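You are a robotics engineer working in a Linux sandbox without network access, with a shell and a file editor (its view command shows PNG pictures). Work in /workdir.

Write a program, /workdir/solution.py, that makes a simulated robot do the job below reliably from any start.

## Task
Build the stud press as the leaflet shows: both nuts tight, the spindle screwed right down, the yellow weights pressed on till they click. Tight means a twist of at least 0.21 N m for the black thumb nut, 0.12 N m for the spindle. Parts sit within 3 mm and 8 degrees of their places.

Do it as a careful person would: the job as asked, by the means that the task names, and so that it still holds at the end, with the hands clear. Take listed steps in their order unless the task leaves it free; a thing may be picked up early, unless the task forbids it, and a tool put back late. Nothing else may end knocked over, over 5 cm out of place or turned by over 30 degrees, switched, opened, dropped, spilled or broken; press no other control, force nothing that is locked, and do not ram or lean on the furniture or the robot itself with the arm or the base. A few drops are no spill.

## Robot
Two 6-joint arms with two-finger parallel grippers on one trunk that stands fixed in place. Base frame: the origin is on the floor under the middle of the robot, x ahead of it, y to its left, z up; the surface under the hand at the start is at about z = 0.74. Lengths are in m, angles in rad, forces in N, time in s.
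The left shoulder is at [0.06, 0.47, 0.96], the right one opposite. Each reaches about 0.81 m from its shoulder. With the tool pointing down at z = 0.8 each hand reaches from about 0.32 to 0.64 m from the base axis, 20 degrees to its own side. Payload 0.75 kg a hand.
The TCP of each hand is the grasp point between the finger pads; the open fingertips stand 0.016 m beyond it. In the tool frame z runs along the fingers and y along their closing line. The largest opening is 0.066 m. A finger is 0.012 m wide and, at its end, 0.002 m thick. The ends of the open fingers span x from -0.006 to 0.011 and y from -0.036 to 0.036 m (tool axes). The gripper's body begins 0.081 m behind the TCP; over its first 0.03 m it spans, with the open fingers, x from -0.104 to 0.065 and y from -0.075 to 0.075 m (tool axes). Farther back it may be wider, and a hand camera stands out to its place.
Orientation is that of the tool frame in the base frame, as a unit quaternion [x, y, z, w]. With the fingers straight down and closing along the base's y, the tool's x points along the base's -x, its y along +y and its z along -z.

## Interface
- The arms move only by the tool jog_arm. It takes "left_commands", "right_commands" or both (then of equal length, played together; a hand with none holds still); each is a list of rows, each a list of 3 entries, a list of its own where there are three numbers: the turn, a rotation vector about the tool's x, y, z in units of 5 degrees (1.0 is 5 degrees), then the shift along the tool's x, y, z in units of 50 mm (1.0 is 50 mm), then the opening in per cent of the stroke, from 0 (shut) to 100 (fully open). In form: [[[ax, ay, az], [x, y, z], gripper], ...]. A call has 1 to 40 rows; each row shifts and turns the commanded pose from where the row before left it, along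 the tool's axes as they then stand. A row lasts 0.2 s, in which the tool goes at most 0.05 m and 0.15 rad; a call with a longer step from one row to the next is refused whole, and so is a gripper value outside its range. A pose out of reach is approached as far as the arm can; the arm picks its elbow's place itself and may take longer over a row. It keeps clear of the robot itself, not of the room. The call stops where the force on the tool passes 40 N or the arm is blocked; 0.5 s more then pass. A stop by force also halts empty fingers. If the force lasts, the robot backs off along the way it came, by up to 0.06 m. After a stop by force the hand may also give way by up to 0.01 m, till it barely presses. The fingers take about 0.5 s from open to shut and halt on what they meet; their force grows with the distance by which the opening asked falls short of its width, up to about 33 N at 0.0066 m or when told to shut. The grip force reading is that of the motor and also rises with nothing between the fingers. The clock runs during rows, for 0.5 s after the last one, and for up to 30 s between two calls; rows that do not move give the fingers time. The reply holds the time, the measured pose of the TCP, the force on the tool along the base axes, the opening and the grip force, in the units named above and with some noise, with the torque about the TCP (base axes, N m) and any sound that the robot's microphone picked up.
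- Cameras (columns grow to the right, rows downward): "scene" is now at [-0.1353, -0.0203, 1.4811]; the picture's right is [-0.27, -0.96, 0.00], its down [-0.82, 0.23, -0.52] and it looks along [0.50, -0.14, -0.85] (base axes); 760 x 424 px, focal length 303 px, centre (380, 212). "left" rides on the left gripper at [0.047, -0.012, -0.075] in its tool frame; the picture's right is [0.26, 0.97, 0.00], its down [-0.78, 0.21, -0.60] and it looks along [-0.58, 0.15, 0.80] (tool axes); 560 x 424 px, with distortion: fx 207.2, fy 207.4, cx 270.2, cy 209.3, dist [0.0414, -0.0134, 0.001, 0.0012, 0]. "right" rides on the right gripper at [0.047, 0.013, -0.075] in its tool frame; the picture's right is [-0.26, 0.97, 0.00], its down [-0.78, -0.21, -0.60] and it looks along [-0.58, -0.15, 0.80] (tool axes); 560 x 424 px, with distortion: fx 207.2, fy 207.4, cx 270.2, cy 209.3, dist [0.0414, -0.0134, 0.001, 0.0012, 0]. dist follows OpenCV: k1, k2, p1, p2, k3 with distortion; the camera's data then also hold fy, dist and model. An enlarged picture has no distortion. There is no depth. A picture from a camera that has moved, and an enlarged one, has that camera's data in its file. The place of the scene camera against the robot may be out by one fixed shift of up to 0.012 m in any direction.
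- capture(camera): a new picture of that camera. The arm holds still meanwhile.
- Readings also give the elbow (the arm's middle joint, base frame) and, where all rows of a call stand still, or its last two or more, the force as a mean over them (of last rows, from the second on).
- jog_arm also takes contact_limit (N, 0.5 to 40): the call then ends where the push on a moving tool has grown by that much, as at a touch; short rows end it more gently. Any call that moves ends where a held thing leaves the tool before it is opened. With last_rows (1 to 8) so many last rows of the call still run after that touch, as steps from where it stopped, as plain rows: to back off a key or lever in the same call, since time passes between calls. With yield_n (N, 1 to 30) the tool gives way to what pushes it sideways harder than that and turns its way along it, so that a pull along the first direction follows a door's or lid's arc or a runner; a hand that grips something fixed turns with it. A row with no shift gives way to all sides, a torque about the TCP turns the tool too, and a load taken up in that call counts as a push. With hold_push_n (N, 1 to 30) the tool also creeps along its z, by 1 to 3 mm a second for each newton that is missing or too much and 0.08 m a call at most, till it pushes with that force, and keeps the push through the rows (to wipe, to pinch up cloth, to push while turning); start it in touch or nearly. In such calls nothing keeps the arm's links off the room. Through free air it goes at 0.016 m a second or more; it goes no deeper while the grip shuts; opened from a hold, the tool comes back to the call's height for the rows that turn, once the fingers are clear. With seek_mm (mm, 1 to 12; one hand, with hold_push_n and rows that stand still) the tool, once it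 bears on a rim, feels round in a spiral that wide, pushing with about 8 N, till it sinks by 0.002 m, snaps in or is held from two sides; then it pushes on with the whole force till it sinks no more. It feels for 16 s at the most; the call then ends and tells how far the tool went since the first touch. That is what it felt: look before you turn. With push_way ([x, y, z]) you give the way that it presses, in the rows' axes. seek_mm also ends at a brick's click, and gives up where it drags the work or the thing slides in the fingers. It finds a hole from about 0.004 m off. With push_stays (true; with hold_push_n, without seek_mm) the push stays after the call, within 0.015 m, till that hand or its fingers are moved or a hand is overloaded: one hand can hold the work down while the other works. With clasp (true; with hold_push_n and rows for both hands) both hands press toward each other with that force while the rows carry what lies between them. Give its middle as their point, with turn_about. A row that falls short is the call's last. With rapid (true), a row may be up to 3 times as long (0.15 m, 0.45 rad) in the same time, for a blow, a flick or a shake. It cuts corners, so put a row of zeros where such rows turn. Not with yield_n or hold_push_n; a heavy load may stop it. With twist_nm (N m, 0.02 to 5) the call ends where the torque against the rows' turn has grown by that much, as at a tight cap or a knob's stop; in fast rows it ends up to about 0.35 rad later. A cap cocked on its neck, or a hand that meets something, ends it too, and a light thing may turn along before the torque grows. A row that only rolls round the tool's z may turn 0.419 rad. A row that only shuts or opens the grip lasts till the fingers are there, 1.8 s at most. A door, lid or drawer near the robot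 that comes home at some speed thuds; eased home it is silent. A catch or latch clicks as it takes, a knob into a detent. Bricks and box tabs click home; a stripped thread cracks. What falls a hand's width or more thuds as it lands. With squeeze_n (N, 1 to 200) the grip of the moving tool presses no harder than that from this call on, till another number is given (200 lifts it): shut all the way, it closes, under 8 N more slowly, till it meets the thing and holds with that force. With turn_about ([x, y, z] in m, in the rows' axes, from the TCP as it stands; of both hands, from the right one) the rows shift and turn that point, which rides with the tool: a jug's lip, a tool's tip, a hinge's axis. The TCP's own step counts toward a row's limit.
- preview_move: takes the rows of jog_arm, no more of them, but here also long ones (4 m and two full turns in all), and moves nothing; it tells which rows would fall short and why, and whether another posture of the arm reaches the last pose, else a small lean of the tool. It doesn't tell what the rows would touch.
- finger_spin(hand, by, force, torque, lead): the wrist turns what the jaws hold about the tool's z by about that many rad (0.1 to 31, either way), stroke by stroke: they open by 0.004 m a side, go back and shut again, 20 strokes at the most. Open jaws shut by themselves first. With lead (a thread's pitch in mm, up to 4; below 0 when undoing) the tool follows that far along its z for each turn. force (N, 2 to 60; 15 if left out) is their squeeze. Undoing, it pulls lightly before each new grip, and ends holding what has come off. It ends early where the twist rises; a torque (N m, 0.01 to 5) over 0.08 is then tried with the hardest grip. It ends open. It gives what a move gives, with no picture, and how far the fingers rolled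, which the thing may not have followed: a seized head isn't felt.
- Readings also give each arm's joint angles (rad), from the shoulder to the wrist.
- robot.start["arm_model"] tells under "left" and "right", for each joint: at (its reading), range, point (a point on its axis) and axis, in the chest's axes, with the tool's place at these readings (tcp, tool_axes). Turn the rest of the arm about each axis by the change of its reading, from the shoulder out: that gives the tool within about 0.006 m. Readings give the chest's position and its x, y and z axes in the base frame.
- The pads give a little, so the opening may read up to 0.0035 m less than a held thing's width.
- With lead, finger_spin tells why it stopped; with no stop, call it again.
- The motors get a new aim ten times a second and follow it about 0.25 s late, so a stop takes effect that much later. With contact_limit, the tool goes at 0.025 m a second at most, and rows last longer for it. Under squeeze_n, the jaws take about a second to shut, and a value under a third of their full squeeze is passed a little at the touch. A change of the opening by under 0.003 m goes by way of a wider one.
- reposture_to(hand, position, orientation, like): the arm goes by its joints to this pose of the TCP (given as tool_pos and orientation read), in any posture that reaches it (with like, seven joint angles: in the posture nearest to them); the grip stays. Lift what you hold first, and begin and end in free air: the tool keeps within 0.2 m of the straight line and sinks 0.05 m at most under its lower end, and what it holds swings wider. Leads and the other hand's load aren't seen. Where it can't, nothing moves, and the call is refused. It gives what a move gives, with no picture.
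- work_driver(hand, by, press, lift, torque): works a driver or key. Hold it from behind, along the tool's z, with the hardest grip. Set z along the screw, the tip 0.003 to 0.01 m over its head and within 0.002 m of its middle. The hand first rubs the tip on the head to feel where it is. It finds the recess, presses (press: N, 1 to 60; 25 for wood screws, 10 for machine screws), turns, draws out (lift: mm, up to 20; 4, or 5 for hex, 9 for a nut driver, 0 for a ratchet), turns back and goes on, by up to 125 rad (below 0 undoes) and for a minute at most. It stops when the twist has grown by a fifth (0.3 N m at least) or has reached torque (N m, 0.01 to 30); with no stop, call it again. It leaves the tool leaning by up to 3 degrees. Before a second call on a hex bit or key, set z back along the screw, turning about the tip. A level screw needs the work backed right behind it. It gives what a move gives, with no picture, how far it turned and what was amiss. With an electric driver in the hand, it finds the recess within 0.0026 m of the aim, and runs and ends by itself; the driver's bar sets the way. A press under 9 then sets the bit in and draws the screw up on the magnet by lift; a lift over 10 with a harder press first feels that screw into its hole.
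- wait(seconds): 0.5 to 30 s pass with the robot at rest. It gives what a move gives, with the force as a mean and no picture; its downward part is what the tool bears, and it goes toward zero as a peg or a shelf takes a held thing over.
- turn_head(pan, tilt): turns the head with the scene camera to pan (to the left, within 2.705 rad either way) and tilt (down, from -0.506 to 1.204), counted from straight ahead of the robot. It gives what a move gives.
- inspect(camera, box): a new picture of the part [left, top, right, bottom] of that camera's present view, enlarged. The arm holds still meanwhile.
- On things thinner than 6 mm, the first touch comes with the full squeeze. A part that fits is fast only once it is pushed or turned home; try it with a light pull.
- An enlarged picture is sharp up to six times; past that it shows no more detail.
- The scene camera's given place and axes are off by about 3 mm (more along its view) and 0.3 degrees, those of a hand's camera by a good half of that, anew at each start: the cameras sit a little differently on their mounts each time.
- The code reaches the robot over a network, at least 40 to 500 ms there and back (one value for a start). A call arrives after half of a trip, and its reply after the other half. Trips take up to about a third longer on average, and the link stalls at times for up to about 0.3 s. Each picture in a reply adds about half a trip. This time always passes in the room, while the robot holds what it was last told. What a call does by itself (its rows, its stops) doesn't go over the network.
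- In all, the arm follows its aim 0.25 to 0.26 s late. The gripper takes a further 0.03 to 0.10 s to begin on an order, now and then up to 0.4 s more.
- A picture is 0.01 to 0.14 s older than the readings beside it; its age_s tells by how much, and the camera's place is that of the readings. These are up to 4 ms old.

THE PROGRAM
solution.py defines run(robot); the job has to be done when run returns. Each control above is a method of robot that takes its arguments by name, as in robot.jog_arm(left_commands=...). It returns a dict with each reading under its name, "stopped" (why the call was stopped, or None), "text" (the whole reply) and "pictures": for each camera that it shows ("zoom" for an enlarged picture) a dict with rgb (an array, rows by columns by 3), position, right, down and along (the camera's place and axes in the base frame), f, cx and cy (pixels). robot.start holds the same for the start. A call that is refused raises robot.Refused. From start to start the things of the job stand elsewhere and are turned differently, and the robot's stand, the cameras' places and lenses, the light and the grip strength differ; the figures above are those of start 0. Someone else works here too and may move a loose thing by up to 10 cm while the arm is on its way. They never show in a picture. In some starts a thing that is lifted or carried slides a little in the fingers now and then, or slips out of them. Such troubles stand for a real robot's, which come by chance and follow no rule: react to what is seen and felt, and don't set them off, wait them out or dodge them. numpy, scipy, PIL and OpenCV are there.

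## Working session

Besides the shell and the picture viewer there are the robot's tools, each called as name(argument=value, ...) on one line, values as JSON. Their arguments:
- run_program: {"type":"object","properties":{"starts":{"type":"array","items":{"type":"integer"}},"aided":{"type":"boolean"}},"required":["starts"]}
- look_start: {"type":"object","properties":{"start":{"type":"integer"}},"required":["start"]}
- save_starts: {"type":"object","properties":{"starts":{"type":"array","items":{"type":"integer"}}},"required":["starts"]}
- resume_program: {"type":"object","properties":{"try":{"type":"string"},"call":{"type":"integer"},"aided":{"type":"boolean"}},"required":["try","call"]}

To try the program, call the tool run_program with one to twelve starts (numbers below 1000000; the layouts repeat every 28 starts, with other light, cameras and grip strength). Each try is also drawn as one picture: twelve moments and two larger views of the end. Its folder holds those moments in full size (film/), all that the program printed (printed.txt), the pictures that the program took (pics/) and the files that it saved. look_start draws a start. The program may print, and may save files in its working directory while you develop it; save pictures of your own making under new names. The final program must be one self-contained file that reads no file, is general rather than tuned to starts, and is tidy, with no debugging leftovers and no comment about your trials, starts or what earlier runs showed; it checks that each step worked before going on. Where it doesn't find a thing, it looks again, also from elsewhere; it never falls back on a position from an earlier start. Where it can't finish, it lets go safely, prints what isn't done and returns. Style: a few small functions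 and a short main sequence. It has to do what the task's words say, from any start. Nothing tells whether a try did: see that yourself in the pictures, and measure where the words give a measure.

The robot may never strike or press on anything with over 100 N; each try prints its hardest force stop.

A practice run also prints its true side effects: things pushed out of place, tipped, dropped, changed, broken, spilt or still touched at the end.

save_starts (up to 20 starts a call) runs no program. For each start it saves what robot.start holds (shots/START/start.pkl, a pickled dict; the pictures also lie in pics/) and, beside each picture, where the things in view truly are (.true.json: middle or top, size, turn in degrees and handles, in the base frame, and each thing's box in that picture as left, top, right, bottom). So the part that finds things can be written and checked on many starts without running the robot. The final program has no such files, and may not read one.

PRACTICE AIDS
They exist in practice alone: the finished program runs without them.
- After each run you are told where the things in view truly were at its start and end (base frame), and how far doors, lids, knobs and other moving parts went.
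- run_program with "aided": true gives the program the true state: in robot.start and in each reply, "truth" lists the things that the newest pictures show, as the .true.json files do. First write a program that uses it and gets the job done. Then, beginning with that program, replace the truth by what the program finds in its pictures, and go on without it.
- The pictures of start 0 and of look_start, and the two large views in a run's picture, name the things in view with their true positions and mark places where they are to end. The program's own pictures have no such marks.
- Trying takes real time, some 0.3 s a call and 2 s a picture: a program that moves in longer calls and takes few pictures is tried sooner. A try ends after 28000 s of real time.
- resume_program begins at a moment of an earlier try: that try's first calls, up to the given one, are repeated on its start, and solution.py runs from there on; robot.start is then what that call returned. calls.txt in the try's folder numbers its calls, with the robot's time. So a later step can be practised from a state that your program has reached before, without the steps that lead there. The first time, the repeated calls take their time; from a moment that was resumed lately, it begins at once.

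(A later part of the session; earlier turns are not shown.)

```bash
cd /workdir && cat dev/virt.py && cat src/a_math.py
```

```text
"""virtual run: perfect arms and eyes; audits gaps.  usage: virt.py [-v] starts"""
from lib import *
import lib, traceback, copy, os
G=lib.__dict__; V='-v' in sys.argv
class Refused(Exception): pass
class Bot:
    Refused=Refused
    def __init__(s,n): s.start=pickle.load(open(f'shots/{n}/start.pkl','rb'))
S=type('S',(),{})()
def say(*a):
    if V: print('   ',*a)
def audit(arm,q):
    cell=S.cell; names=('hand','forearm','load')
    for name,(shape,T) in zip(names,arm.bodies(q,arm.gap)):
        for t in cell.things+cell.fixtures:
            if t is S.target and name=='hand': continue
            if name=='load' and (S.mode in('put','pick','set')): continue
            g=clearance(shape,T,t.shape,t.T)
            if g<2*MM:
                k=(S.tag,S.mode,name,t.kind if t is not cell.table else 'table'); S.close[k]=min(S.close.get(k,1),g)
def follow(arm,path,still=0,free=True,**o):
    for q in path:
        if S.mode!='tow':
            audit(arm,(q+arm.q)/2); audit(arm,q)
        arm.q=q
    S.time+=0.2*(len(path)+still)+0.8; return True
def play(arm,rows,**o):
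    S.time+=0.2*len(rows)+0.8; arm.reply=dict(stopped='torque' if 'twist_nm' in o and S.seated else None,text='')
    arm.gap=max(arm.opening,S.width if arm.opening==0 else 0); arm.snapped=True; return True
_roll=Arm.roll
def roll(arm,by,rate=0.4,**o):
    arm.q=arm.q-np.eye(6)[5]*arm.side*by; assert abs(arm.q[5])<3.06,arm.q; return _roll(arm,by,rate,**o)
Arm.follow,Arm.play,Arm.roll=follow,play,roll
def stub(f): G[f.__name__]=f; return f
def wrap(name,mode,before=None,after=None):
    f=G[name]
    def g(*a,**k):
        old=S.mode; S.mode=mode or old
        if before: before(*a,**k)
        try: r=f(*a,**k)
        finally: S.mode=old
        if after: after(r,*a,**k)
        return r
    G[name]=g
@stub
def measure(cell,arm,thing,spread): S.time+=2; return True
@stub
def check_load(cell,arm): S.time+=2
@stub
def sight(cell,arm,step): S.time+=3
@stub
def survey(cell):
    for arm in cell.arms: park(cell,arm)
    S.time+=40
@stub
def height_of(cell,arm,thing):
    S.n+=1; S.seated=S.n>2; return 0 if S.seated else 0.004
def b_pick(cell,arm,thing,hold):
    S.width,S.target=hold.width,thing; S.line+=f' {thing.kind[:3]}{arm.name[0].upper()}{hold.angle/DEG:.0f}'+(f'~{hold.awkward:.0f}' if hold.awkward else ''); S.tag=thing.kind
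wrap('pick','pick',b_pick)
wrap('fly','fly')
def a_set(r,cell,arm,*a,**k): t=cell.things[-1]; S.line+=f'>({t.T[0,3]*100:.0f},{t.T[1,3]*100:.0f}{",lying" if lean(t.T)>1 else ""})'
wrap('set_down','set',None,a_set)
def b_tow(cell,arm,start,end,rise): S.width,S.target=0.0137,cell.bed; S.tag='tow'
def a_tow(r,cell,arm,start,end,rise):
    cell.bed.T=S.swept[-1].T; S.line+=f' TOW{arm.name[0].upper()}{np.arccos(-start[2,2])/DEG:.0f}s{np.arccos(min(1,abs(unit(end[:3,3]-start[:3,3])@start[:3,1])))/DEG:.0f}>({cell.bed.T[0,3]*100:.0f},{cell.bed.T[1,3]*100:.0f},{heading(cell.bed.T)/DEG:.0f};{misplacement(cell,posts_of(cell.bed.T))/MM:.0f})'
wrap('tow','tow',b_tow,a_tow)
wrap('best_tow',None,None,lambda r,c:setattr(S,'swept',r and r[1]))
wrap('pass_gate','put'); wrap('push_home','put')
def b_screw(cell,thing): S.n,S.seated,S.width,S.target=0,False,holds(thing.kind)[0].width,thing
wrap('screw_down','screw',b_screw)
def layout(n):
    d=pickle.load(open(f'pics/lay{n}.pkl','rb')); cell=Cell(Bot(n)); sol=lambda c:Shape(Solid(c/MM))
    cell.things=[Thing(k,T,None if c is None else sol(c)) for k,T,c in d['things']]
    cell.table=Thing('obstacle',np.eye(4),sol(d['table'])); cell.fixtures.append(cell.table)
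    for arm in cell.arms: arm.q=arm.posture(parking(arm))
    if n in (1,4,7):
        tr=d['truth']; off=cell.bed.middle-tr['press bed'][0]['centre']; t=tr['spindle'][0]
        T=upright(0,0,BENCH,(t['yaw']+{1:180,4:180,7:0}[n])*DEG)@resting('spindle',90); T[:2,3]+=(np.array(t['centre'])+off-carry(T,SHAPES['spindle'].middle))[:2]
        sp=Thing('spindle',T); cell.things=[x for x in cell.things if not(x.kind=='obstacle' and norm((x.middle-sp.middle)[:2])<0.06)]+[sp]
        if n==7:
            p=cell.the('punch'); p.T=upright(*(np.array(tr['steel punch die'][0]['centre'])+off)[:2]); cell.things=[x for x in cell.things if not(x.kind=='obstacle' and norm((x.middle-p.middle)[:2])<0.04)]
    return cell
if __name__=='__main__':
  for n in [int(a) for a in sys.argv[1:] if a.isdigit()]:
    S.cell=cell=layout(n); S.close={}; S.time=0; S.line=f'start {n} bed({cell.bed.T[0,3]*100:.0f},{cell.bed.T[1,3]*100:.0f},{heading(cell.bed.T)/DEG:.0f}):'; S.mode=S.tag=S.target=None; S.seated=False; t0=time.time(); slow=[]
    for step in STEPS[:int(os.environ.get('N',99))]:
        t1=time.time()
        if os.environ.get('ONLY') and step.kind not in os.environ['ONLY'] and cell.built:
            t=[t for t in cell.all(step.kind) if not t.fitted][0]; t.T,t.fitted=step.place(cell),step; continue
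        try: do_step(cell,step)
        except Exception as e:
            S.line+=f' !!{step.kind}: {e}'; pickle.dump(([(t.kind,t.T,t.shape.corners if t.kind=='obstacle' else None,t.fitted and STEPS.index(t.fitted)) for t in cell.things],[(a.q,a.load and a.load.kind,a.load_pose) for a in cell.arms]),open(f'/tmp/fail{n}.pkl','wb'))
            if not isinstance(e,Trouble): S.line+='\n'+traceback.format_exc()[-700:]
            break
        if time.time()-t1>20: slow.append(f'{step.kind} {time.time()-t1:.0f}s')
    print(S.line,f'| sim {S.time:.0f}s cpu {time.time()-t0:.0f}s',slow)
    if S.close: print('    close:',', '.join(f"{'/'.join(map(str,k))} {v/MM:.1f}" for k,v in S.close.items()))
    sys.stdout.flush()
def failed(n):
    cell=layout(n); th,ar=pickle.load(open(f'/tmp/fail{n}.pkl','rb'))
    cell.things=[Thing(k,T,None if c is None else Shape(Solid(c/MM))) for k,T,c,f in th]
    for t,x in zip(cell.things,th): t.fitted=None if x[3] is None else STEPS[x[3]]
    for a,(q,k,P) in zip(cell.arms,ar): a.q,a.load,a.load_pose=q,k and Thing(k,np.eye(4)),P
    return cell
def why(cell,thing,top=8):
    out=[]
    for arm in cell.arms:
        for hold in holds(thing.kind):
            for U in turns(thing.kind,thing.T):
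                T=U@hold.entry
                if abs(T[2,1])>0.5 or T[2,2]>-0.4: continue
                q=arm.posture(T)
                if q is None: out.append((-arm.stretch(T),arm.name,round(hold.angle/DEG),'stretch %.3f'%arm.stretch(T))); continue
                g=gaps(cell,arm,q,hold.opening,[thing]); k=g.argmin(); th=(cell.besides(thing)+cell.fixtures)[k]
                out.append((g[k],arm.name,round(hold.angle/DEG),round((hold.grip@PINCH)[2,3]/MM),'lean %.0f'%(np.arccos(-T[2,2])/DEG),'side %.2f'%T[2,1],'table' if th is cell.table else th.kind,'%.1f'%(g[k]/MM),'back',arm.joints_for(T@BACK,q) is not None))
    for o in sorted(out,key=lambda o:-o[0])[:top]: print('   ',o[1:])
"""Builds the stud press of the leaflet with both arms.

The grain of the bench, mapped once by the scene camera, is the reference by which the hand
cameras find where the hands truly are. Parts are found by colour, measured by fitting their
edges, and looked at again before each grip, in the fingers, and after each fitting.
"""
import itertools
from functools import cached_property, lru_cache

import cv2
import numpy as np
from numpy.linalg import inv as inverse
from scipy.optimize import least_squares
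from scipy.spatial import ConvexHull
from scipy.stats import qmc

cv2.setNumThreads(1)
MM = 0.001
DEG = np.pi / 180
BENCH = 0.74
EX, EY, EZ = np.eye(3)


class Trouble(Exception):
    """A step did not work."""


# ---------------------------------------------------------------- poses (4 x 4 matrices)

def rot(vector):
    return cv2.Rodrigues(np.asarray(vector, float))[0]


def rotvec(R):
    skew = np.array([R[2, 1] - R[1, 2], R[0, 2] - R[2, 0], R[1, 0] - R[0, 1]]) / 2
    sine, cosine = np.linalg.norm(skew), (np.trace(R) - 1) / 2
    if cosine < -0.9:
        return cv2.Rodrigues(np.ascontiguousarray(R))[0].ravel()
    return skew * (np.arctan2(sine, cosine) / sine if sine > 1e-9 else 1)


def pose(position=(0, 0, 0), R=None):
    T = np.eye(4)
    T[:3, 3] = position
    if R is not None:
        T[:3, :3] = R
    return T


def turned(axis, angle):
    return pose(R=rot(np.asarray(axis) * angle))


def upright(x, y, z=BENCH, yaw=0.0):
    return pose((x, y, z), rot(EZ * yaw))


def carry(T, points):
    return np.asarray(points) @ T[:3, :3].T + T[:3, 3]


def nudged(T, step):
    """T shifted by step[:3] and turned by step[3:] about its own origin, in base axes."""
    return pose(T[:3, 3] + step[:3], rot(step[3:]) @ T[:3, :3])


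def difference(A, B):
    """The step that takes B to A."""
    return np.r_[A[:3, 3] - B[:3, 3], rotvec(A[:3, :3] @ B[:3, :3].T)]


def raised(T, height):
    return pose(T[:3, 3] + EZ * height, T[:3, :3])


def unit(v):
    return v / np.maximum(np.linalg.norm(v, axis=-1, keepdims=True), 1e-12)


def norm(v):
    return float(np.linalg.norm(v))


def heading(T):
    return float(np.arctan2(T[1, 0], T[0, 0]))


def lean(T):
    return float(np.arccos(np.clip(T[2, 2], -1, 1)))


def slant(T):
    """How far a tool at T is from pointing straight down."""
    return np.pi - lean(T)


def wrapped(angle, period=2 * np.pi):
    return (angle + period / 2) % period - period / 2


def square_axes(columns):
    u, _, vt = np.linalg.svd(np.column_stack(columns))
    return u @ vt


def from_quaternion(q):
    q = np.asarray(q, float)
    return rot(unit(q[:3]) * 2 * np.arctan2(norm(q[:3]), q[3]))


def pointing_down(position, yaw=0.0, tilt=(0, 0)):
    """A tool pose with the fingers down, then leant by the horizontal rotation vector tilt."""
    return pose(position, rot([*tilt, 0]) @ rot(EZ * yaw) @ np.diag([-1.0, 1, -1]))
```

```bash
cd /workdir && cat src/d_parts.py src/e_arm.py src/h_cell.py
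```

```text
# ---------------------------------------------------------------- the parts (mm, z up from each part's foot)

POST, PIN, PIN_ROW, ARM_PIN = 58, 26, 44, 48
DECK, SHOULDER, POST_TOP = 21.5, 121, 154
SIDES = (-1, 1)
SHAPES = {
    "bed": Shape(brick(169.5, 107.5, 0, DECK, 0, 6),
                 *[solid for s in SIDES for solid in (Round(13.7, DECK, SHOULDER, s * POST, bevel=1),
                                                      Round(7.8, SHOULDER, POST_TOP, s * POST, bevel=1, sunk=True),
                                                      Round(5.8, DECK, 33.5, s * PIN, PIN_ROW, bevel=1.5))],
                 rims=[(13.1, DECK, 0, 0)]),
    "anvil": Shape(Round(24, 10.5, 23.5), Round(12, 0, 11, sunk=True), rims=[(22.1, 24.3, 0, 0)]),
    "fence": Shape(brick(84, 18, 0, 15.7), rims=[(7.5, 15.7, s * PIN, 0) for s in SIDES]),
    "spring": Shape(Round(26, 0, 45, bevel=1), rims=[(15.2, 45, 0, 0)]),
    "bush": Shape(Round(26.7, 0, 4.5, bevel=0.5), Round(20, 4.5, 16.7, bevel=1.5), rims=[(14.7, 16.7, 0, 0)]),
    "ram plate": Shape(brick(151.5, 37.7, 0, 12), rims=[(13.1, 12, 0, 0)] + [(21.4, 12, s * POST, 0) for s in SIDES]),
    "punch": Shape(Round(22, 30, 50, bevel=2), Round(12, 0, 30, sunk=True), rims=[(22, 48, 0, 0)]),
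    "cross bar": Shape(brick(151.6, 31.7, 0, 13.6), Round(21.5, 12, 15.6, sunk=True),
                       rims=[(12.7, 15.6, 0, 0)] + [(9.2, 13.6, s * POST, 0) for s in SIDES]),
    "washer": Shape(Round(22, 0, 4, bevel=0.6), rims=[(9, 4, 0, 0)]),
    "nut": Shape(Round(27.6, 0, 14.3, bevel=0.7, sunk=True), rims=[(8.6, 14.3, 0, 0)]),
    "spindle": Shape(brick(115, 12, 63.5, 71), Round(21.5, 56.5, 74.5, bevel=1), Round(12, 0, 56.5, sunk=True),
                     *[Round(5.8, 71, 82.5, s * ARM_PIN, bevel=1.5) for s in SIDES]),
    "weight": Shape(Ball(29.8, 11.5)),
    "block": Shape(brick(210, 56, 0, 42), rims=[(13, 42, x, 0) for x in (-60, 25, 80)]),
    "rest": Shape(brick(100, 40, 0, 4.5)),
}
PAINT = {"bed": ["blue"], "anvil": ["black"], "fence": ["white", "steel"], "spring": ["red"], "bush": ["brass", "yellow"],
         "ram plate": ["white", "steel"], "punch": ["steel", "black", "white", "shade"], "cross bar": ["blue"], "washer": ["steel", "white"],
         "nut": ["black"], "spindle": ["black", "steel"], "weight": ["yellow"], "block": ["wood"], "rest": ["wood", "brass"]}
TWICE = {"spring", "bush", "washer", "nut", "weight"}
FLAT = {"fence", "ram plate", "cross bar", "bed", "block"}
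THREADED = {"nut", "spindle"}
ROUND = TWICE | {"anvil", "punch"}
FALLEN = {"anvil": [90, 180], "fence": [90], "spring": [90], "bush": [107, 180], "punch": [180], "cross bar": [180], "nut": [90]}

TIP = 16.5
HAND_BODY = [brick(43, 153, -99, -70), brick(24, 48, -89, -66, 52), brick(72, 46, -139, -91, -75),
             brick(20, 30, -113, -82, -30), brick(80, 60, -240, -99)]
FOREARM = Shape(Round(76, -35, 260))
PLINTH = Shape(brick(400, 1300, 500, 835, -15))


@lru_cache(maxsize=None)
def hand_shape(gap, short=0):
    """The gripper in tool axes, with its fingers gap mm apart and short mm taken off their tips."""
    sections = [(TIP - short, -2.5, 9.5, 0, 2), (-36, -20, 20, 4, 22), (-49, -25, 28, 5, 26), (-58, -28, 30, 6, 27),
                (-70, -21, 21, 7, 27)]
    fingers = [Solid([(x, side * (gap / 2 + y), z) for z, x0, x1, y0, y1 in part for x in (x0, x1) for y in (y0, y1)])
               for side in SIDES for part in (sections[:2], sections[1:])]
    return Shape(*fingers, *HAND_BODY)


# ---------------------------------------------------------------- the arms

JOINTS = [0, 1, 3, 4, 5, 6]
DEAD_BAND = np.array([5.6, 15.3, 11, 3.4, 4.2, 6.2]) * 1e-3
SAG = np.array([0, -17, -12, 0, 1.5, 0]) * 1e-3
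SAG_RANGE = np.array([3, 10, 9, 5, 5, 4]) * 1e-3
STROKE = 0.066
PLACE_FIRST = np.diag([1, 1, 1, 0.03, 0.03, 0.03])


class Arm:
    """One arm: its kinematics, their calibration, and moves that allow for the joints' friction."""

    def __init__(self, robot, name):
        self.robot, self.name, self.side = robot, name, 1 if name == "left" else -1
        model, chest = robot.start["arm_model"][name], np.array(robot.start["chest position"])
        self.rest, limits = (np.array(model[k])[JOINTS] for k in ("at", "range"))
        self.low, self.high = limits[:, 0] + 0.05, limits[:, 1] - 0.05
        self.low[4] = 0.15
        self.axes = unit(np.array(model["axis"])[JOINTS])
        self.points = np.array(model["point"])[JOINTS] + chest
        self.rest_tool = pose(model["tcp"] + chest, square_axes(model["tool_axes"]))
        self.read_mount = inverse(self.rest_tool) @ View(robot.start["pictures"][name]).T
        self.mount, self.offsets, self.fix = self.read_mount, np.zeros(6), np.eye(4)
        self.sag, self.opening, self.bench_tone = SAG, STROKE, None
        self.load, self.load_pose, self.hold, self.snapped = None, None, None, False
        self.note(robot.start)
        self.command, self.lost = self.q + SAG, np.ones(6, bool)

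    def chain(self, q):
        """The tool pose at the joint angles q, with each joint's axis and a point on it."""
        R, t, axes, points = np.eye(3), np.zeros(3), np.empty((6, 3)), np.empty((6, 3))
        for k in range(6):
            axes[k], points[k] = R @ self.axes[k], R @ self.points[k] + t
            R = R @ rot(self.axes[k] * (q[k] - self.rest[k]))
            t = points[k] - R @ self.points[k]
        return pose(t, R) @ self.rest_tool, axes, points

    def jacobian(self, q):
        T, axes, points = self.chain(q)
        return T, np.vstack([np.cross(axes, T[:3, 3] - points).T, axes.T])

    def tool_at(self, q):
        return self.fix @ self.chain(q + self.offsets)[0]

    @property
    def tool(self):
        return self.tool_at(self.q)

    def joints_for(self, T, q):
        """The readings near q that put the tool at T, or None if it is out of reach."""
        if self.stretch(T) > 0.993:
            return None
        for _ in range(25):
            now, J = self.jacobian(q + self.offsets)
            step = np.linalg.solve(J.T @ J + 1e-6 * np.eye(6), J.T @ difference(inverse(self.fix) @ T, now))
            q = q + step / max(1, abs(step).max() / 0.5)
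            if abs(step).max() < 2e-4:
                q[5] = wrapped(q[5])
                return q if self.spare(q).min() > 0 else None
        return None

    def joints_passing(self, T, q):
        """Readings near q that put the tool at T's place, turned as nearly like T as the joints allow."""
        for _ in range(12):
            now, J = self.jacobian(q + self.offsets)
            J, error, step, free = PLACE_FIRST @ J, PLACE_FIRST @ difference(inverse(self.fix) @ T, now), np.zeros(6), np.ones(6, bool)
            for _ in range(2):
                K = J * free
                step += np.linalg.solve(K.T @ K + 1e-6 * np.eye(6), K.T @ (error - J @ step))
                step /= max(1, abs(step).max() / 0.4)
                free[:5] &= self.spare(q + step)[:5] >= 0
                step[:5] = ((q + step).clip(self.low, self.high) - q)[:5]
            q = q + step
            if abs(step).max() < 1e-3:
                break
        return q.clip(self.low, self.high)

    def spare(self, q):
        """How far each joint is from the end of its range."""
        return np.minimum(q - self.low, self.high - q)

    def posture(self, T):
        """The readings that put the tool at T in the arm's usual posture, or None."""
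        q, out = np.array([0, 0.5, 1.1, 0, 1.4, 0]), self.outreach(T)
        if self.stretch(T) > 0.993 or norm(out[:2]) < 0.17:
            return None
        for k, now in ((0, lambda U: self.outreach(U)), (5, lambda U: U[:3, 0])):
            U, axes, _ = self.chain(q)
            q[k] = np.arctan2(np.cross(now(U), now(T)) @ axes[k], np.cross(now(U), axes[k]) @ np.cross(now(T), axes[k]))
        return self.joints_for(T, q)

    def outreach(self, T):
        """From the shoulder to the wrist, with the tool at T."""
        return carry(inverse(self.fix) @ T @ inverse(self.rest_tool), self.points[4]) - self.points[1]

    def stretch(self, T):
        return norm(self.outreach(T)) / self.span

    def drawn_in(self, T):
        """T, moved toward the shoulder as far as it takes to reach it."""
        out = self.outreach(T)
        excess = norm(out[:2]) - np.sqrt((0.975 * self.span) ** 2 - out[2] ** 2)
        return pose(T[:3, 3] - unit(out * (1, 1, 0)) * max(excess, 0), T[:3, :3])

    def bodies(self, q, gap):
        """The shapes of hand, forearm and load, with their poses."""
        T, (_, _, points) = self.tool_at(q), self.chain(q + self.offsets)
        along = unit(points[3] - points[4])
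        across = unit(np.cross(EZ, along))
        found = [(hand_shape(round(gap / MM), 3), T), (FOREARM, pose(points[4], np.column_stack([across, np.cross(along, across), along])))]
        return found + ([(self.load.shape, T @ self.load_pose)] if self.load else [])

    @property
    def span(self):
        return norm(self.points[2] - self.points[1]) + norm(self.points[4] - self.points[2])

    def wound(self, q=None):
        """How far the wrist is rolled in the direction that screws things down."""
        return -self.side * (self.q if q is None else q)[5]

    def joints_behind(self, T, q, turn_noise):
        """Joint readings q, sharpened by the tool pose T that was read with them."""
        now, J = self.jacobian(q)
        weights = np.r_[[1 / 6e-5] * 3, [1 / turn_noise] * 3][:, None] ** 2
        return q + np.linalg.solve(J.T @ (weights * J) + np.eye(6) / 6e-4 ** 2,
                                   (weights * J).T @ difference(T, now))

    def note(self, reply):
        self.reply = reply
        read = pose(self.read("tool_pos"), from_quaternion(self.read("orientation")))
        self.q = self.joints_behind(read, self.read("joint angles")[JOINTS], 7e-4)
        self.gap = float(self.read("finger_gap"))
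        return reply

    def read(self, what):
        return np.array(self.reply[f"{self.name}_{what}"])

    def play(self, rows, **options):
        """Runs rows (turn, shift); says whether they ran to their end."""
        percent = float(np.clip(100 * self.opening / STROKE, 0, 100))
        rows = [[list(turn / (5 * DEG)), list(shift / 0.05), percent] for turn, shift in rows]
        stopped = self.note(self.robot.jog_arm(**{self.name + "_commands": rows}, **options))["stopped"]
        self.snapped |= any(sound in self.reply["text"].partition("heard")[2] for sound in ("snap", "click"))
        if stopped or "hold_push_n" in options or "out of reach" in self.reply["text"]:
            self.command, self.lost = self.q + self.sag, np.ones(6, bool)
        if self.load and self.gap < self.hold.width - 6 * MM:
            kind, self.load = self.load.kind, None
            raise Trouble(f"the {kind} slipped out of the fingers")
        return not stopped

    def stand(self, count=1, **options):
        return self.play([(np.zeros(3), np.zeros(3))] * count, **options)

    def push(self, force):
        return self.stand(10, hold_push_n=force, push_way=list(-self.tool[2, :3]))

    def roll(self, by, rate=0.4, **options):
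        count = int(abs(by) / rate) + 1
        self.command = self.command - np.eye(6)[5] * self.side * by
        return self.play([(EZ * by / count, np.zeros(3))] * count, **options)

    def follow(self, path, still=0, free=True, **options):
        """Goes through the joint readings in path, leading each joint by its dead band. Free moves teach the sag."""
        rows, aim, way, mark, turning = [], self.chain(self.command)[0], np.zeros(6), self.q, self.q
        for q in path:
            now = np.where(abs(q - mark) > 6e-4, np.sign(q - mark), way)
            way, mark, turning = now, np.where(abs(q - mark) > 6e-4, q, mark), np.where(now == way, turning, mark)
            self.command = q + self.sag + 0.88 * way * DEAD_BAND
            step = difference(self.chain(self.command)[0], aim)
            count = int(max(norm(step[:3]) / 0.049, norm(step[3:]) / 0.149)) + 1
            for _ in range(count):
                rows.append((aim[:3, :3].T @ step[3:] / count, aim[:3, :3].T @ step[:3] / count))
                aim = nudged(aim, step / count)
        rows += [(np.zeros(3), np.zeros(3))] * still
        if not all(self.play(rows[begin:begin + 40], **options) for begin in range(0, len(rows), 40)):
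            return False
        if free:
            lag, slid = self.command - self.sag - self.q, way * (self.q - turning) > 1.5e-3
            slid |= (way == 0) & (abs(self.q - turning) > 3e-3)
            miss = lag - np.where(slid, np.sign(self.q - turning) * DEAD_BAND, lag.clip(-DEAD_BAND, DEAD_BAND))
            miss *= np.where(self.lost, 1, 0.25 if len(path) < 3 else 0.6)
            sag = np.where(self.lost, self.sag, (self.sag + miss).clip(SAG - SAG_RANGE, SAG + SAG_RANGE))
            self.command, self.sag, self.lost = self.command - miss + sag - self.sag, sag, self.lost & ~slid
        return True

    def line(self, goal, q=None, stride=0.03, end=None):
        """Joint readings for a straight move of the tool from q to goal, or None."""
        q = self.q if q is None else q
        end = self.joints_for(goal, q) if end is None else end
        if end is None:
            return None
        start, first, path = self.tool_at(q)[:3, 3], q, []
        count = int(max(norm(goal[:3, 3] - start) / stride, abs(end - q)[[0, 3, 5]].max() / 0.11,
                        norm(difference(goal, self.tool_at(q))[3:]) / 0.11)) + 1
        for part in np.arange(1, count) / count:
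            between = first + part * (end - first)
            T = pose(start + part * (goal[:3, 3] - start), self.tool_at(between)[:3, :3])
            path.append(self.joints_passing(T, between) if self.stretch(T) < 0.999 else between)
        return path + [end]

    def move(self, goal, stride=0.03, **options):
        path = self.line(goal, stride=stride)
        if path is None:
            raise Trouble(f"the {self.name} hand can't reach there")
        return self.follow(path, **options)

    def nudge(self, goal, scale, **options):
        """A short move to goal, give or take scale, with as few joints as may be: those at rest don't waver."""
        error, J = difference(goal, self.tool) / scale, self.jacobian(self.q)[1] / scale[:, None]
        for joints in ([1], [3, 5], [1, 3, 5], [3, 4, 5], [1, 3, 4, 5], [0, 1, 3, 4, 5]):
            step = np.zeros(6)
            step[joints] = np.linalg.lstsq(J[:, joints], error, rcond=None)[0]
            if norm(error - J @ step) < 0.9:
                return self.follow([self.q + step], **options)
        return self.move(goal, **options)

    def settle(self, goal, across, along, turn, tries=8):
        """Corrects until the tool is at goal, within so many mm across and up, and degrees."""
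        scale = spreads(across, along, turn, turn).diagonal()
        for _ in range(tries):
            error = difference(goal, self.tool) / scale
            if max(norm(error[:2]), abs(error[2]), norm(error[3:])) < 1:
                return True
            self.nudge(goal, scale)
        return False

    def grip(self, opening, **options):
        self.opening = opening
        return self.stand(**options)

    @property
    def shape(self):
        return hand_shape(round(self.gap / MM))

    def mask(self, view):
        for finger in self.shape.solids[:4]:
            pixels = view.project(carry(view.T @ inverse(self.mount), np.vstack(finger.edge_points)))
            cv2.fillConvexPoly(view.blocked, cv2.convexHull(pixels.round().astype(np.int32)), 1)
        view.blocked = cv2.dilate(view.blocked, np.ones((int(view.focal[0] / 80) * 2 + 3,) * 2, np.uint8))
        return view

    def snap(self):
        """A picture of the hand camera, posed by the calibrated arm."""
        view = View(self.robot.capture(camera=self.name)["pictures"][self.name])
        self.q = self.joints_behind(view.T @ inverse(self.read_mount), self.q, 1e-4)
        view.T = self.chain(self.q + self.offsets)[0] @ self.mount
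        if self.bench_tone is not None:
            view.bench_tone = self.bench_tone
        return self.mask(view)

    def look(self, bench):
        """A picture of the hand camera, posed by the bench's grain, which also corrects the tool's pose."""
        view = self.snap()
        expected = view.T
        if not bench.locate(view, [5]):
            view.T = self.fix @ expected
        self.fix = view.T @ inverse(expected)
        return view

    def zoom(self, view, point, radius):
        """An enlarged picture round a point, taken from where view was."""
        half = np.clip(radius * view.focal[0] / norm(point - view.eye) * 1.2, 36, 150) * np.array([4 / 3, 1])
        middle = np.clip(view.project(point), half, view.size - half)
        box = [int(v) for v in np.r_[middle - half, middle + half]]
        close = View(self.robot.inspect(camera=self.name, box=box)["pictures"]["zoom"])
        close.T = view.T
        return self.mask(close)


# ---------------------------------------------------------------- the robot at its bench

SEARCH_ORDER = ["bed", "block", 70 * MM, "cross bar", "ram plate", "rest", "spring", "weight", "fence", 36 * MM,
                "anvil", "nut", "bush", "washer", "spindle", "punch", 14 * MM]
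SURE, LIKELY = 0.36, 0.22


class Cell:
    """The arms, the bench, and all that is known to stand on it."""

    def __init__(self, robot):
        self.robot, self.arms = robot, [Arm(robot, "left"), Arm(robot, "right")]
        self.things, self.phantoms, self.fixtures = [], [], [Thing("obstacle", np.eye(4), PLINTH)]
        self.wide = self.scene = self.bench = self.table = None
        self.begun = False

    def all(self, kind):
        return [thing for thing in self.things if thing.kind == kind]

    def the(self, kind):
        if not self.all(kind):
            raise Trouble(f"no {kind} is to be seen")
        return self.all(kind)[0]

    def lacks(self, kind):
        return kind in SHAPES and len(self.all(kind)) < 1 + (kind in TWICE)

    def besides(self, *things):
        return [thing for thing in self.things if thing not in things]

    def other(self, arm):
        return self.arms[arm is self.arms[0]]

    @property
    def bed(self):
        return self.the("bed")

    @property
    def built(self):
        return [thing for thing in self.things if thing.fitted]

    @property
    def loose(self):
        return [thing for thing in self.things if thing.kind in PINCHES and not thing.fitted]

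    def relocate(self, thing, T):
        """Corrects a thing's pose; the bed takes all that is on it along."""
        change = T @ inverse(thing.T)
        for moved in [thing] + self.built * (thing.kind == "bed"):
            moved.T = change @ moved.T


def parking(arm):
    return pointing_down((0.24, arm.side * 0.47, 1.10))


def learn_bench(cell):
    """Maps the bench and calibrates cameras and arms against each other."""
    for arm in cell.arms:
        arm.move(parking(arm), stride=0.045)
    cell.robot.turn_head(pan=0, tilt=0.9)
    cell.wide = View(cell.robot.capture(camera="scene")["pictures"]["scene"])
    bench, shots = BenchMap(scene_picture(cell.robot, cell.wide)), []
    for arm in cell.arms:
        tones = []
        for T in calibration_poses(arm):
            arm.move(T, stride=0.045, still=2)
            view = arm.snap()
            found = bench.locate(view, [45, 12, 5])
            if found:
                shots.append((arm, arm.q, *found))
                tones.append(view.bench_tone)
        arm.move(parking(arm), stride=0.045)
        if len(tones) < 3:
            raise Trouble(f"the {arm.name} hand's camera doesn't make out the bench")
        arm.bench_tone = np.median(tones, 0)
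    calibrate(cell.arms, cell.wide, shots)
    cell.table = find_table(cell.wide)
    cell.fixtures.append(cell.table)


def follow_bed(cell):
    """Finds the half-built press again, should it have been moved."""
    others = cell.besides(cell.bed, *cell.built)
    views, hiding = [cell.scene], [(thing.shape, thing.T) for thing in others]
    T, quality = refit(Group([cell.bed, *cell.built]), cell.bed.T, views, spreads(5, 0, 0, 3), hiding)
    sure, U = find("bed", views, others, cell.table)
    if sure > LIKELY:
        U = min(flips("bed", U), key=lambda V: norm(difference(V, T)))
        T, quality = max((T, quality), fit(Group([cell.bed, *cell.built]), U, views, spreads(8, 0, 0, 4), hiding), key=lambda found: found[1])
    if quality > LIKELY and norm(difference(T, cell.bed.T)[:3]) > 2 * MM:
        cell.relocate(cell.bed, T)


def recheck(cell, thing):
    """Forgets a thing that isn't where it was. One that only the scene camera still sees there was something else."""
    others = cell.besides(thing)
    sure, T = judged(thing.kind, thing.T, [cell.scene], others, 5)
    share, free = coverage(thing.kind, thing.T, cell.scene, others)
    moved = share < 0.4 * free - 0.1 or sure > SURE and norm(carry(T, thing.shape.middle) - thing.middle) > 4 * MM
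    if moved or thing.doubted:
        cell.things.remove(thing)
        cell.phantoms += [thing] * (not moved and thing.kind != "bed")


def viewpoints(cell, hints):
    """Arms and their poses for a look at the hinted places, and then at the whole bench."""
    nearest = [min(cell.arms, key=lambda arm: reach_of(arm, hint)) for hint in hints]
    spots = [(arm, hint + EZ * 0.13, np.arctan2(*(hint - arm.points[1])[1::-1])) for arm, hint in zip(nearest, hints)]
    spots += [(arm, (x, arm.side * y, BENCH + 0.17), -arm.side * yaw)
              for x, yaw in ((0.53, 2.75), (0.5, 0), (0.36, 0)) for arm in cell.arms for y in (0.44, 0.17)]
    for arm, position, yaw in spots:
        poses = [arm.drawn_in(raised(pointing_down(position, yaw), height)) for height in (0, 0.04, 0.08)]
        yield from [(arm, T) for T in poses if strain(cell, arm, T, STROKE, EZ * MM) < 5][:1]


def look_round(cell, kind, known, hints):
    """Seeks with the hands' cameras a part that the scene camera doesn't show well."""
    for arm, T in viewpoints(cell, hints):
        arm.opening = STROKE
        travel(cell, arm, T)
        view = arm.look(cell.bench)
        sure, T = find(kind, [view], known, cell.table, cell.begun)
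        if sure > LIKELY:
            close = arm.zoom(view, carry(T, SHAPES[kind].middle), SHAPES[kind].radius + 0.02)
            sure, T = find(kind, [view, close], known, cell.table, cell.begun)
        if sure > SURE:
            return T
    return None


def seek(cell, kind):
    """The pose of one more thing of this kind, or None. Once work has begun, a hand's camera has to see how it lies."""
    phantoms = [thing for thing in cell.phantoms if thing.kind == kind]
    sure, T = find(kind, [cell.scene], cell.things + phantoms, cell.table, cell.begun)
    likely = [T] * (sure > LIKELY) + [thing.T for thing in phantoms]
    if kind in PINCHES and (cell.begun or sure <= SURE):
        known = [thing for thing in cell.things if thing.kind in SHAPES or thing.shape.radius > 0.1]
        found = look_round(cell, kind, known, [carry(T, SHAPES[kind].middle) for T in likely])
        if found is not None:
            return found
        cell.phantoms = [thing for thing in cell.phantoms if thing not in phantoms]
    return likely[0] if likely else None


def survey(cell):
    """Checks what is known against a new scene picture, and seeks the parts that are missing."""
    for arm in cell.arms:
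        park(cell, arm)
    cell.scene = scene_picture(cell.robot, cell.wide)
    cell.bench = BenchMap(cell.scene)
    cell.things = cell.besides(*cell.all("obstacle"))
    if cell.built:
        follow_bed(cell)
    for thing in cell.besides(*cell.built, *cell.all("bed") * bool(cell.built)):
        recheck(cell, thing)
    for kind in SEARCH_ORDER:
        if kind not in SHAPES:
            cell.things += find_clutter(cell.scene, cell.things, cell.table, kind)
        while cell.lacks(kind):
            T = seek(cell, kind)
            if T is None:
                break
            thing = Thing(kind, T)
            cell.things = [other for other in cell.things if other.kind in SHAPES or other.shape.radius > 0.1
                           or other.shape.distance(thing.middle[None]) > 0] + [thing]
    cell.begun = True


# ---------------------------------------------------------------- moving among things

CRAMPED = 30
MARGINS = np.array([0.1, 0.02, 0, 0.1, 0.12, 0.08])


def gaps(cell, arm, q, gap, ignore=(), loaded=False):
    """For each thing, how near the arm comes to it."""
    bodies = arm.bodies(q, gap)[:2 + loaded]
    return np.array([min(clearance(shape, T, thing.shape, thing.T) for shape, T in bodies)
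                     for thing in cell.besides(*ignore) + cell.fixtures])


def route(arm, end, height):
    """Joint readings for going up to a height, across, and down to the readings end."""
    legs, q = [], arm.q
    for foot in (arm.q, end):
        T = arm.tool_at(foot)
        T = arm.drawn_in(raised(T, height - T[2, 3])) if height > T[2, 3] + 1e-4 else T
        top = arm.joints_passing(T, foot)
        legs.append(arm.line(arm.tool_at(top), q, 0.035, top))
        q = top
    return legs + [arm.line(arm.tool_at(end), q, 0.025, end)]


def fly(cell, arm, goal):
    """Takes the tool to the pose goal on the lowest clear route."""
    end, lowest = arm.posture(goal), max(arm.tool[2, 3], goal[2, 3])
    if end is None:
        raise Trouble(f"the {arm.name} hand can't reach there")
    for height in np.r_[lowest, np.arange(lowest + 0.025, BENCH + 0.33, 0.025)]:
        up, across, down = route(arm, end, height)
        if all(gaps(cell, arm, q, max(arm.opening, arm.gap), loaded=True).min() > 16 * MM for q in across[-2::-1]):
            break
    if not arm.follow(up + up[-1:] * (len(up) > 1) + across + across[-1:] * (len(down) > 1) + down, still=1):
        raise Trouble(f"the {arm.name} arm was {arm.reply['stopped']}")


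def parked(arm):
    return norm(difference(parking(arm), arm.tool)) < 0.1


def park(cell, arm):
    if not parked(arm):
        fly(cell, arm, parking(arm))


def travel(cell, arm, goal):
    park(cell, cell.other(arm))
    fly(cell, arm, goal)


def strain(cell, arm, T, gap, way, ignore=(), limit=np.inf):
    """How awkward it is to hold the tool at T and to draw it back by the shift way; infinite if it can't be done."""
    back = pose(T[:3, 3] + way, T[:3, :3])
    stretch = max(arm.stretch(T), arm.stretch(back), 0.94)
    cost = ((stretch - 0.94) / 0.03) ** 2 + 0.2 * (1 + T[0, 0]) + (max(slant(T) - 47 * DEG, 0) / (6 * DEG)) ** 2
    q = arm.posture(T) if slant(T) < 68 * DEG and stretch < 0.985 and cost < limit else None
    drawn = None if q is None else arm.joints_for(back, q)
    if drawn is None or (arm.spare(np.array([q, drawn])) < MARGINS).any():
        return np.inf
    cost += (q[5] / 3.5) ** 4 + (max(abs(q[5]) - 2.7, 0) / 0.15) ** 2 + (max(0.7 - q[4], 0) / 0.3) ** 2
    for part in (0, 0.5, 1):
        room = gaps(cell, arm, arm.joints_passing(pose(T[:3, 3] + way * part, T[:3, :3]), q), gap, ignore)
        cost += np.sum(np.maximum(11 * MM - room, 0) ** 2) / (6 * MM) ** 2 / (1 + 3 * part) + CRAMPED * (room.min() < 2.5 * MM)
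        if room.min() < -1 * MM or cost > limit:
            return np.inf
    return cost


def easiest(options, cost_of, limit=np.inf):
    """The least cost under the limit, and its option; cost_of is told the cost to beat."""
    found = np.inf, None
    for option in options:
        cost = cost_of(option, limit)
        if cost < limit:
            found, limit = (cost, option), cost - 0.05
    return found
```

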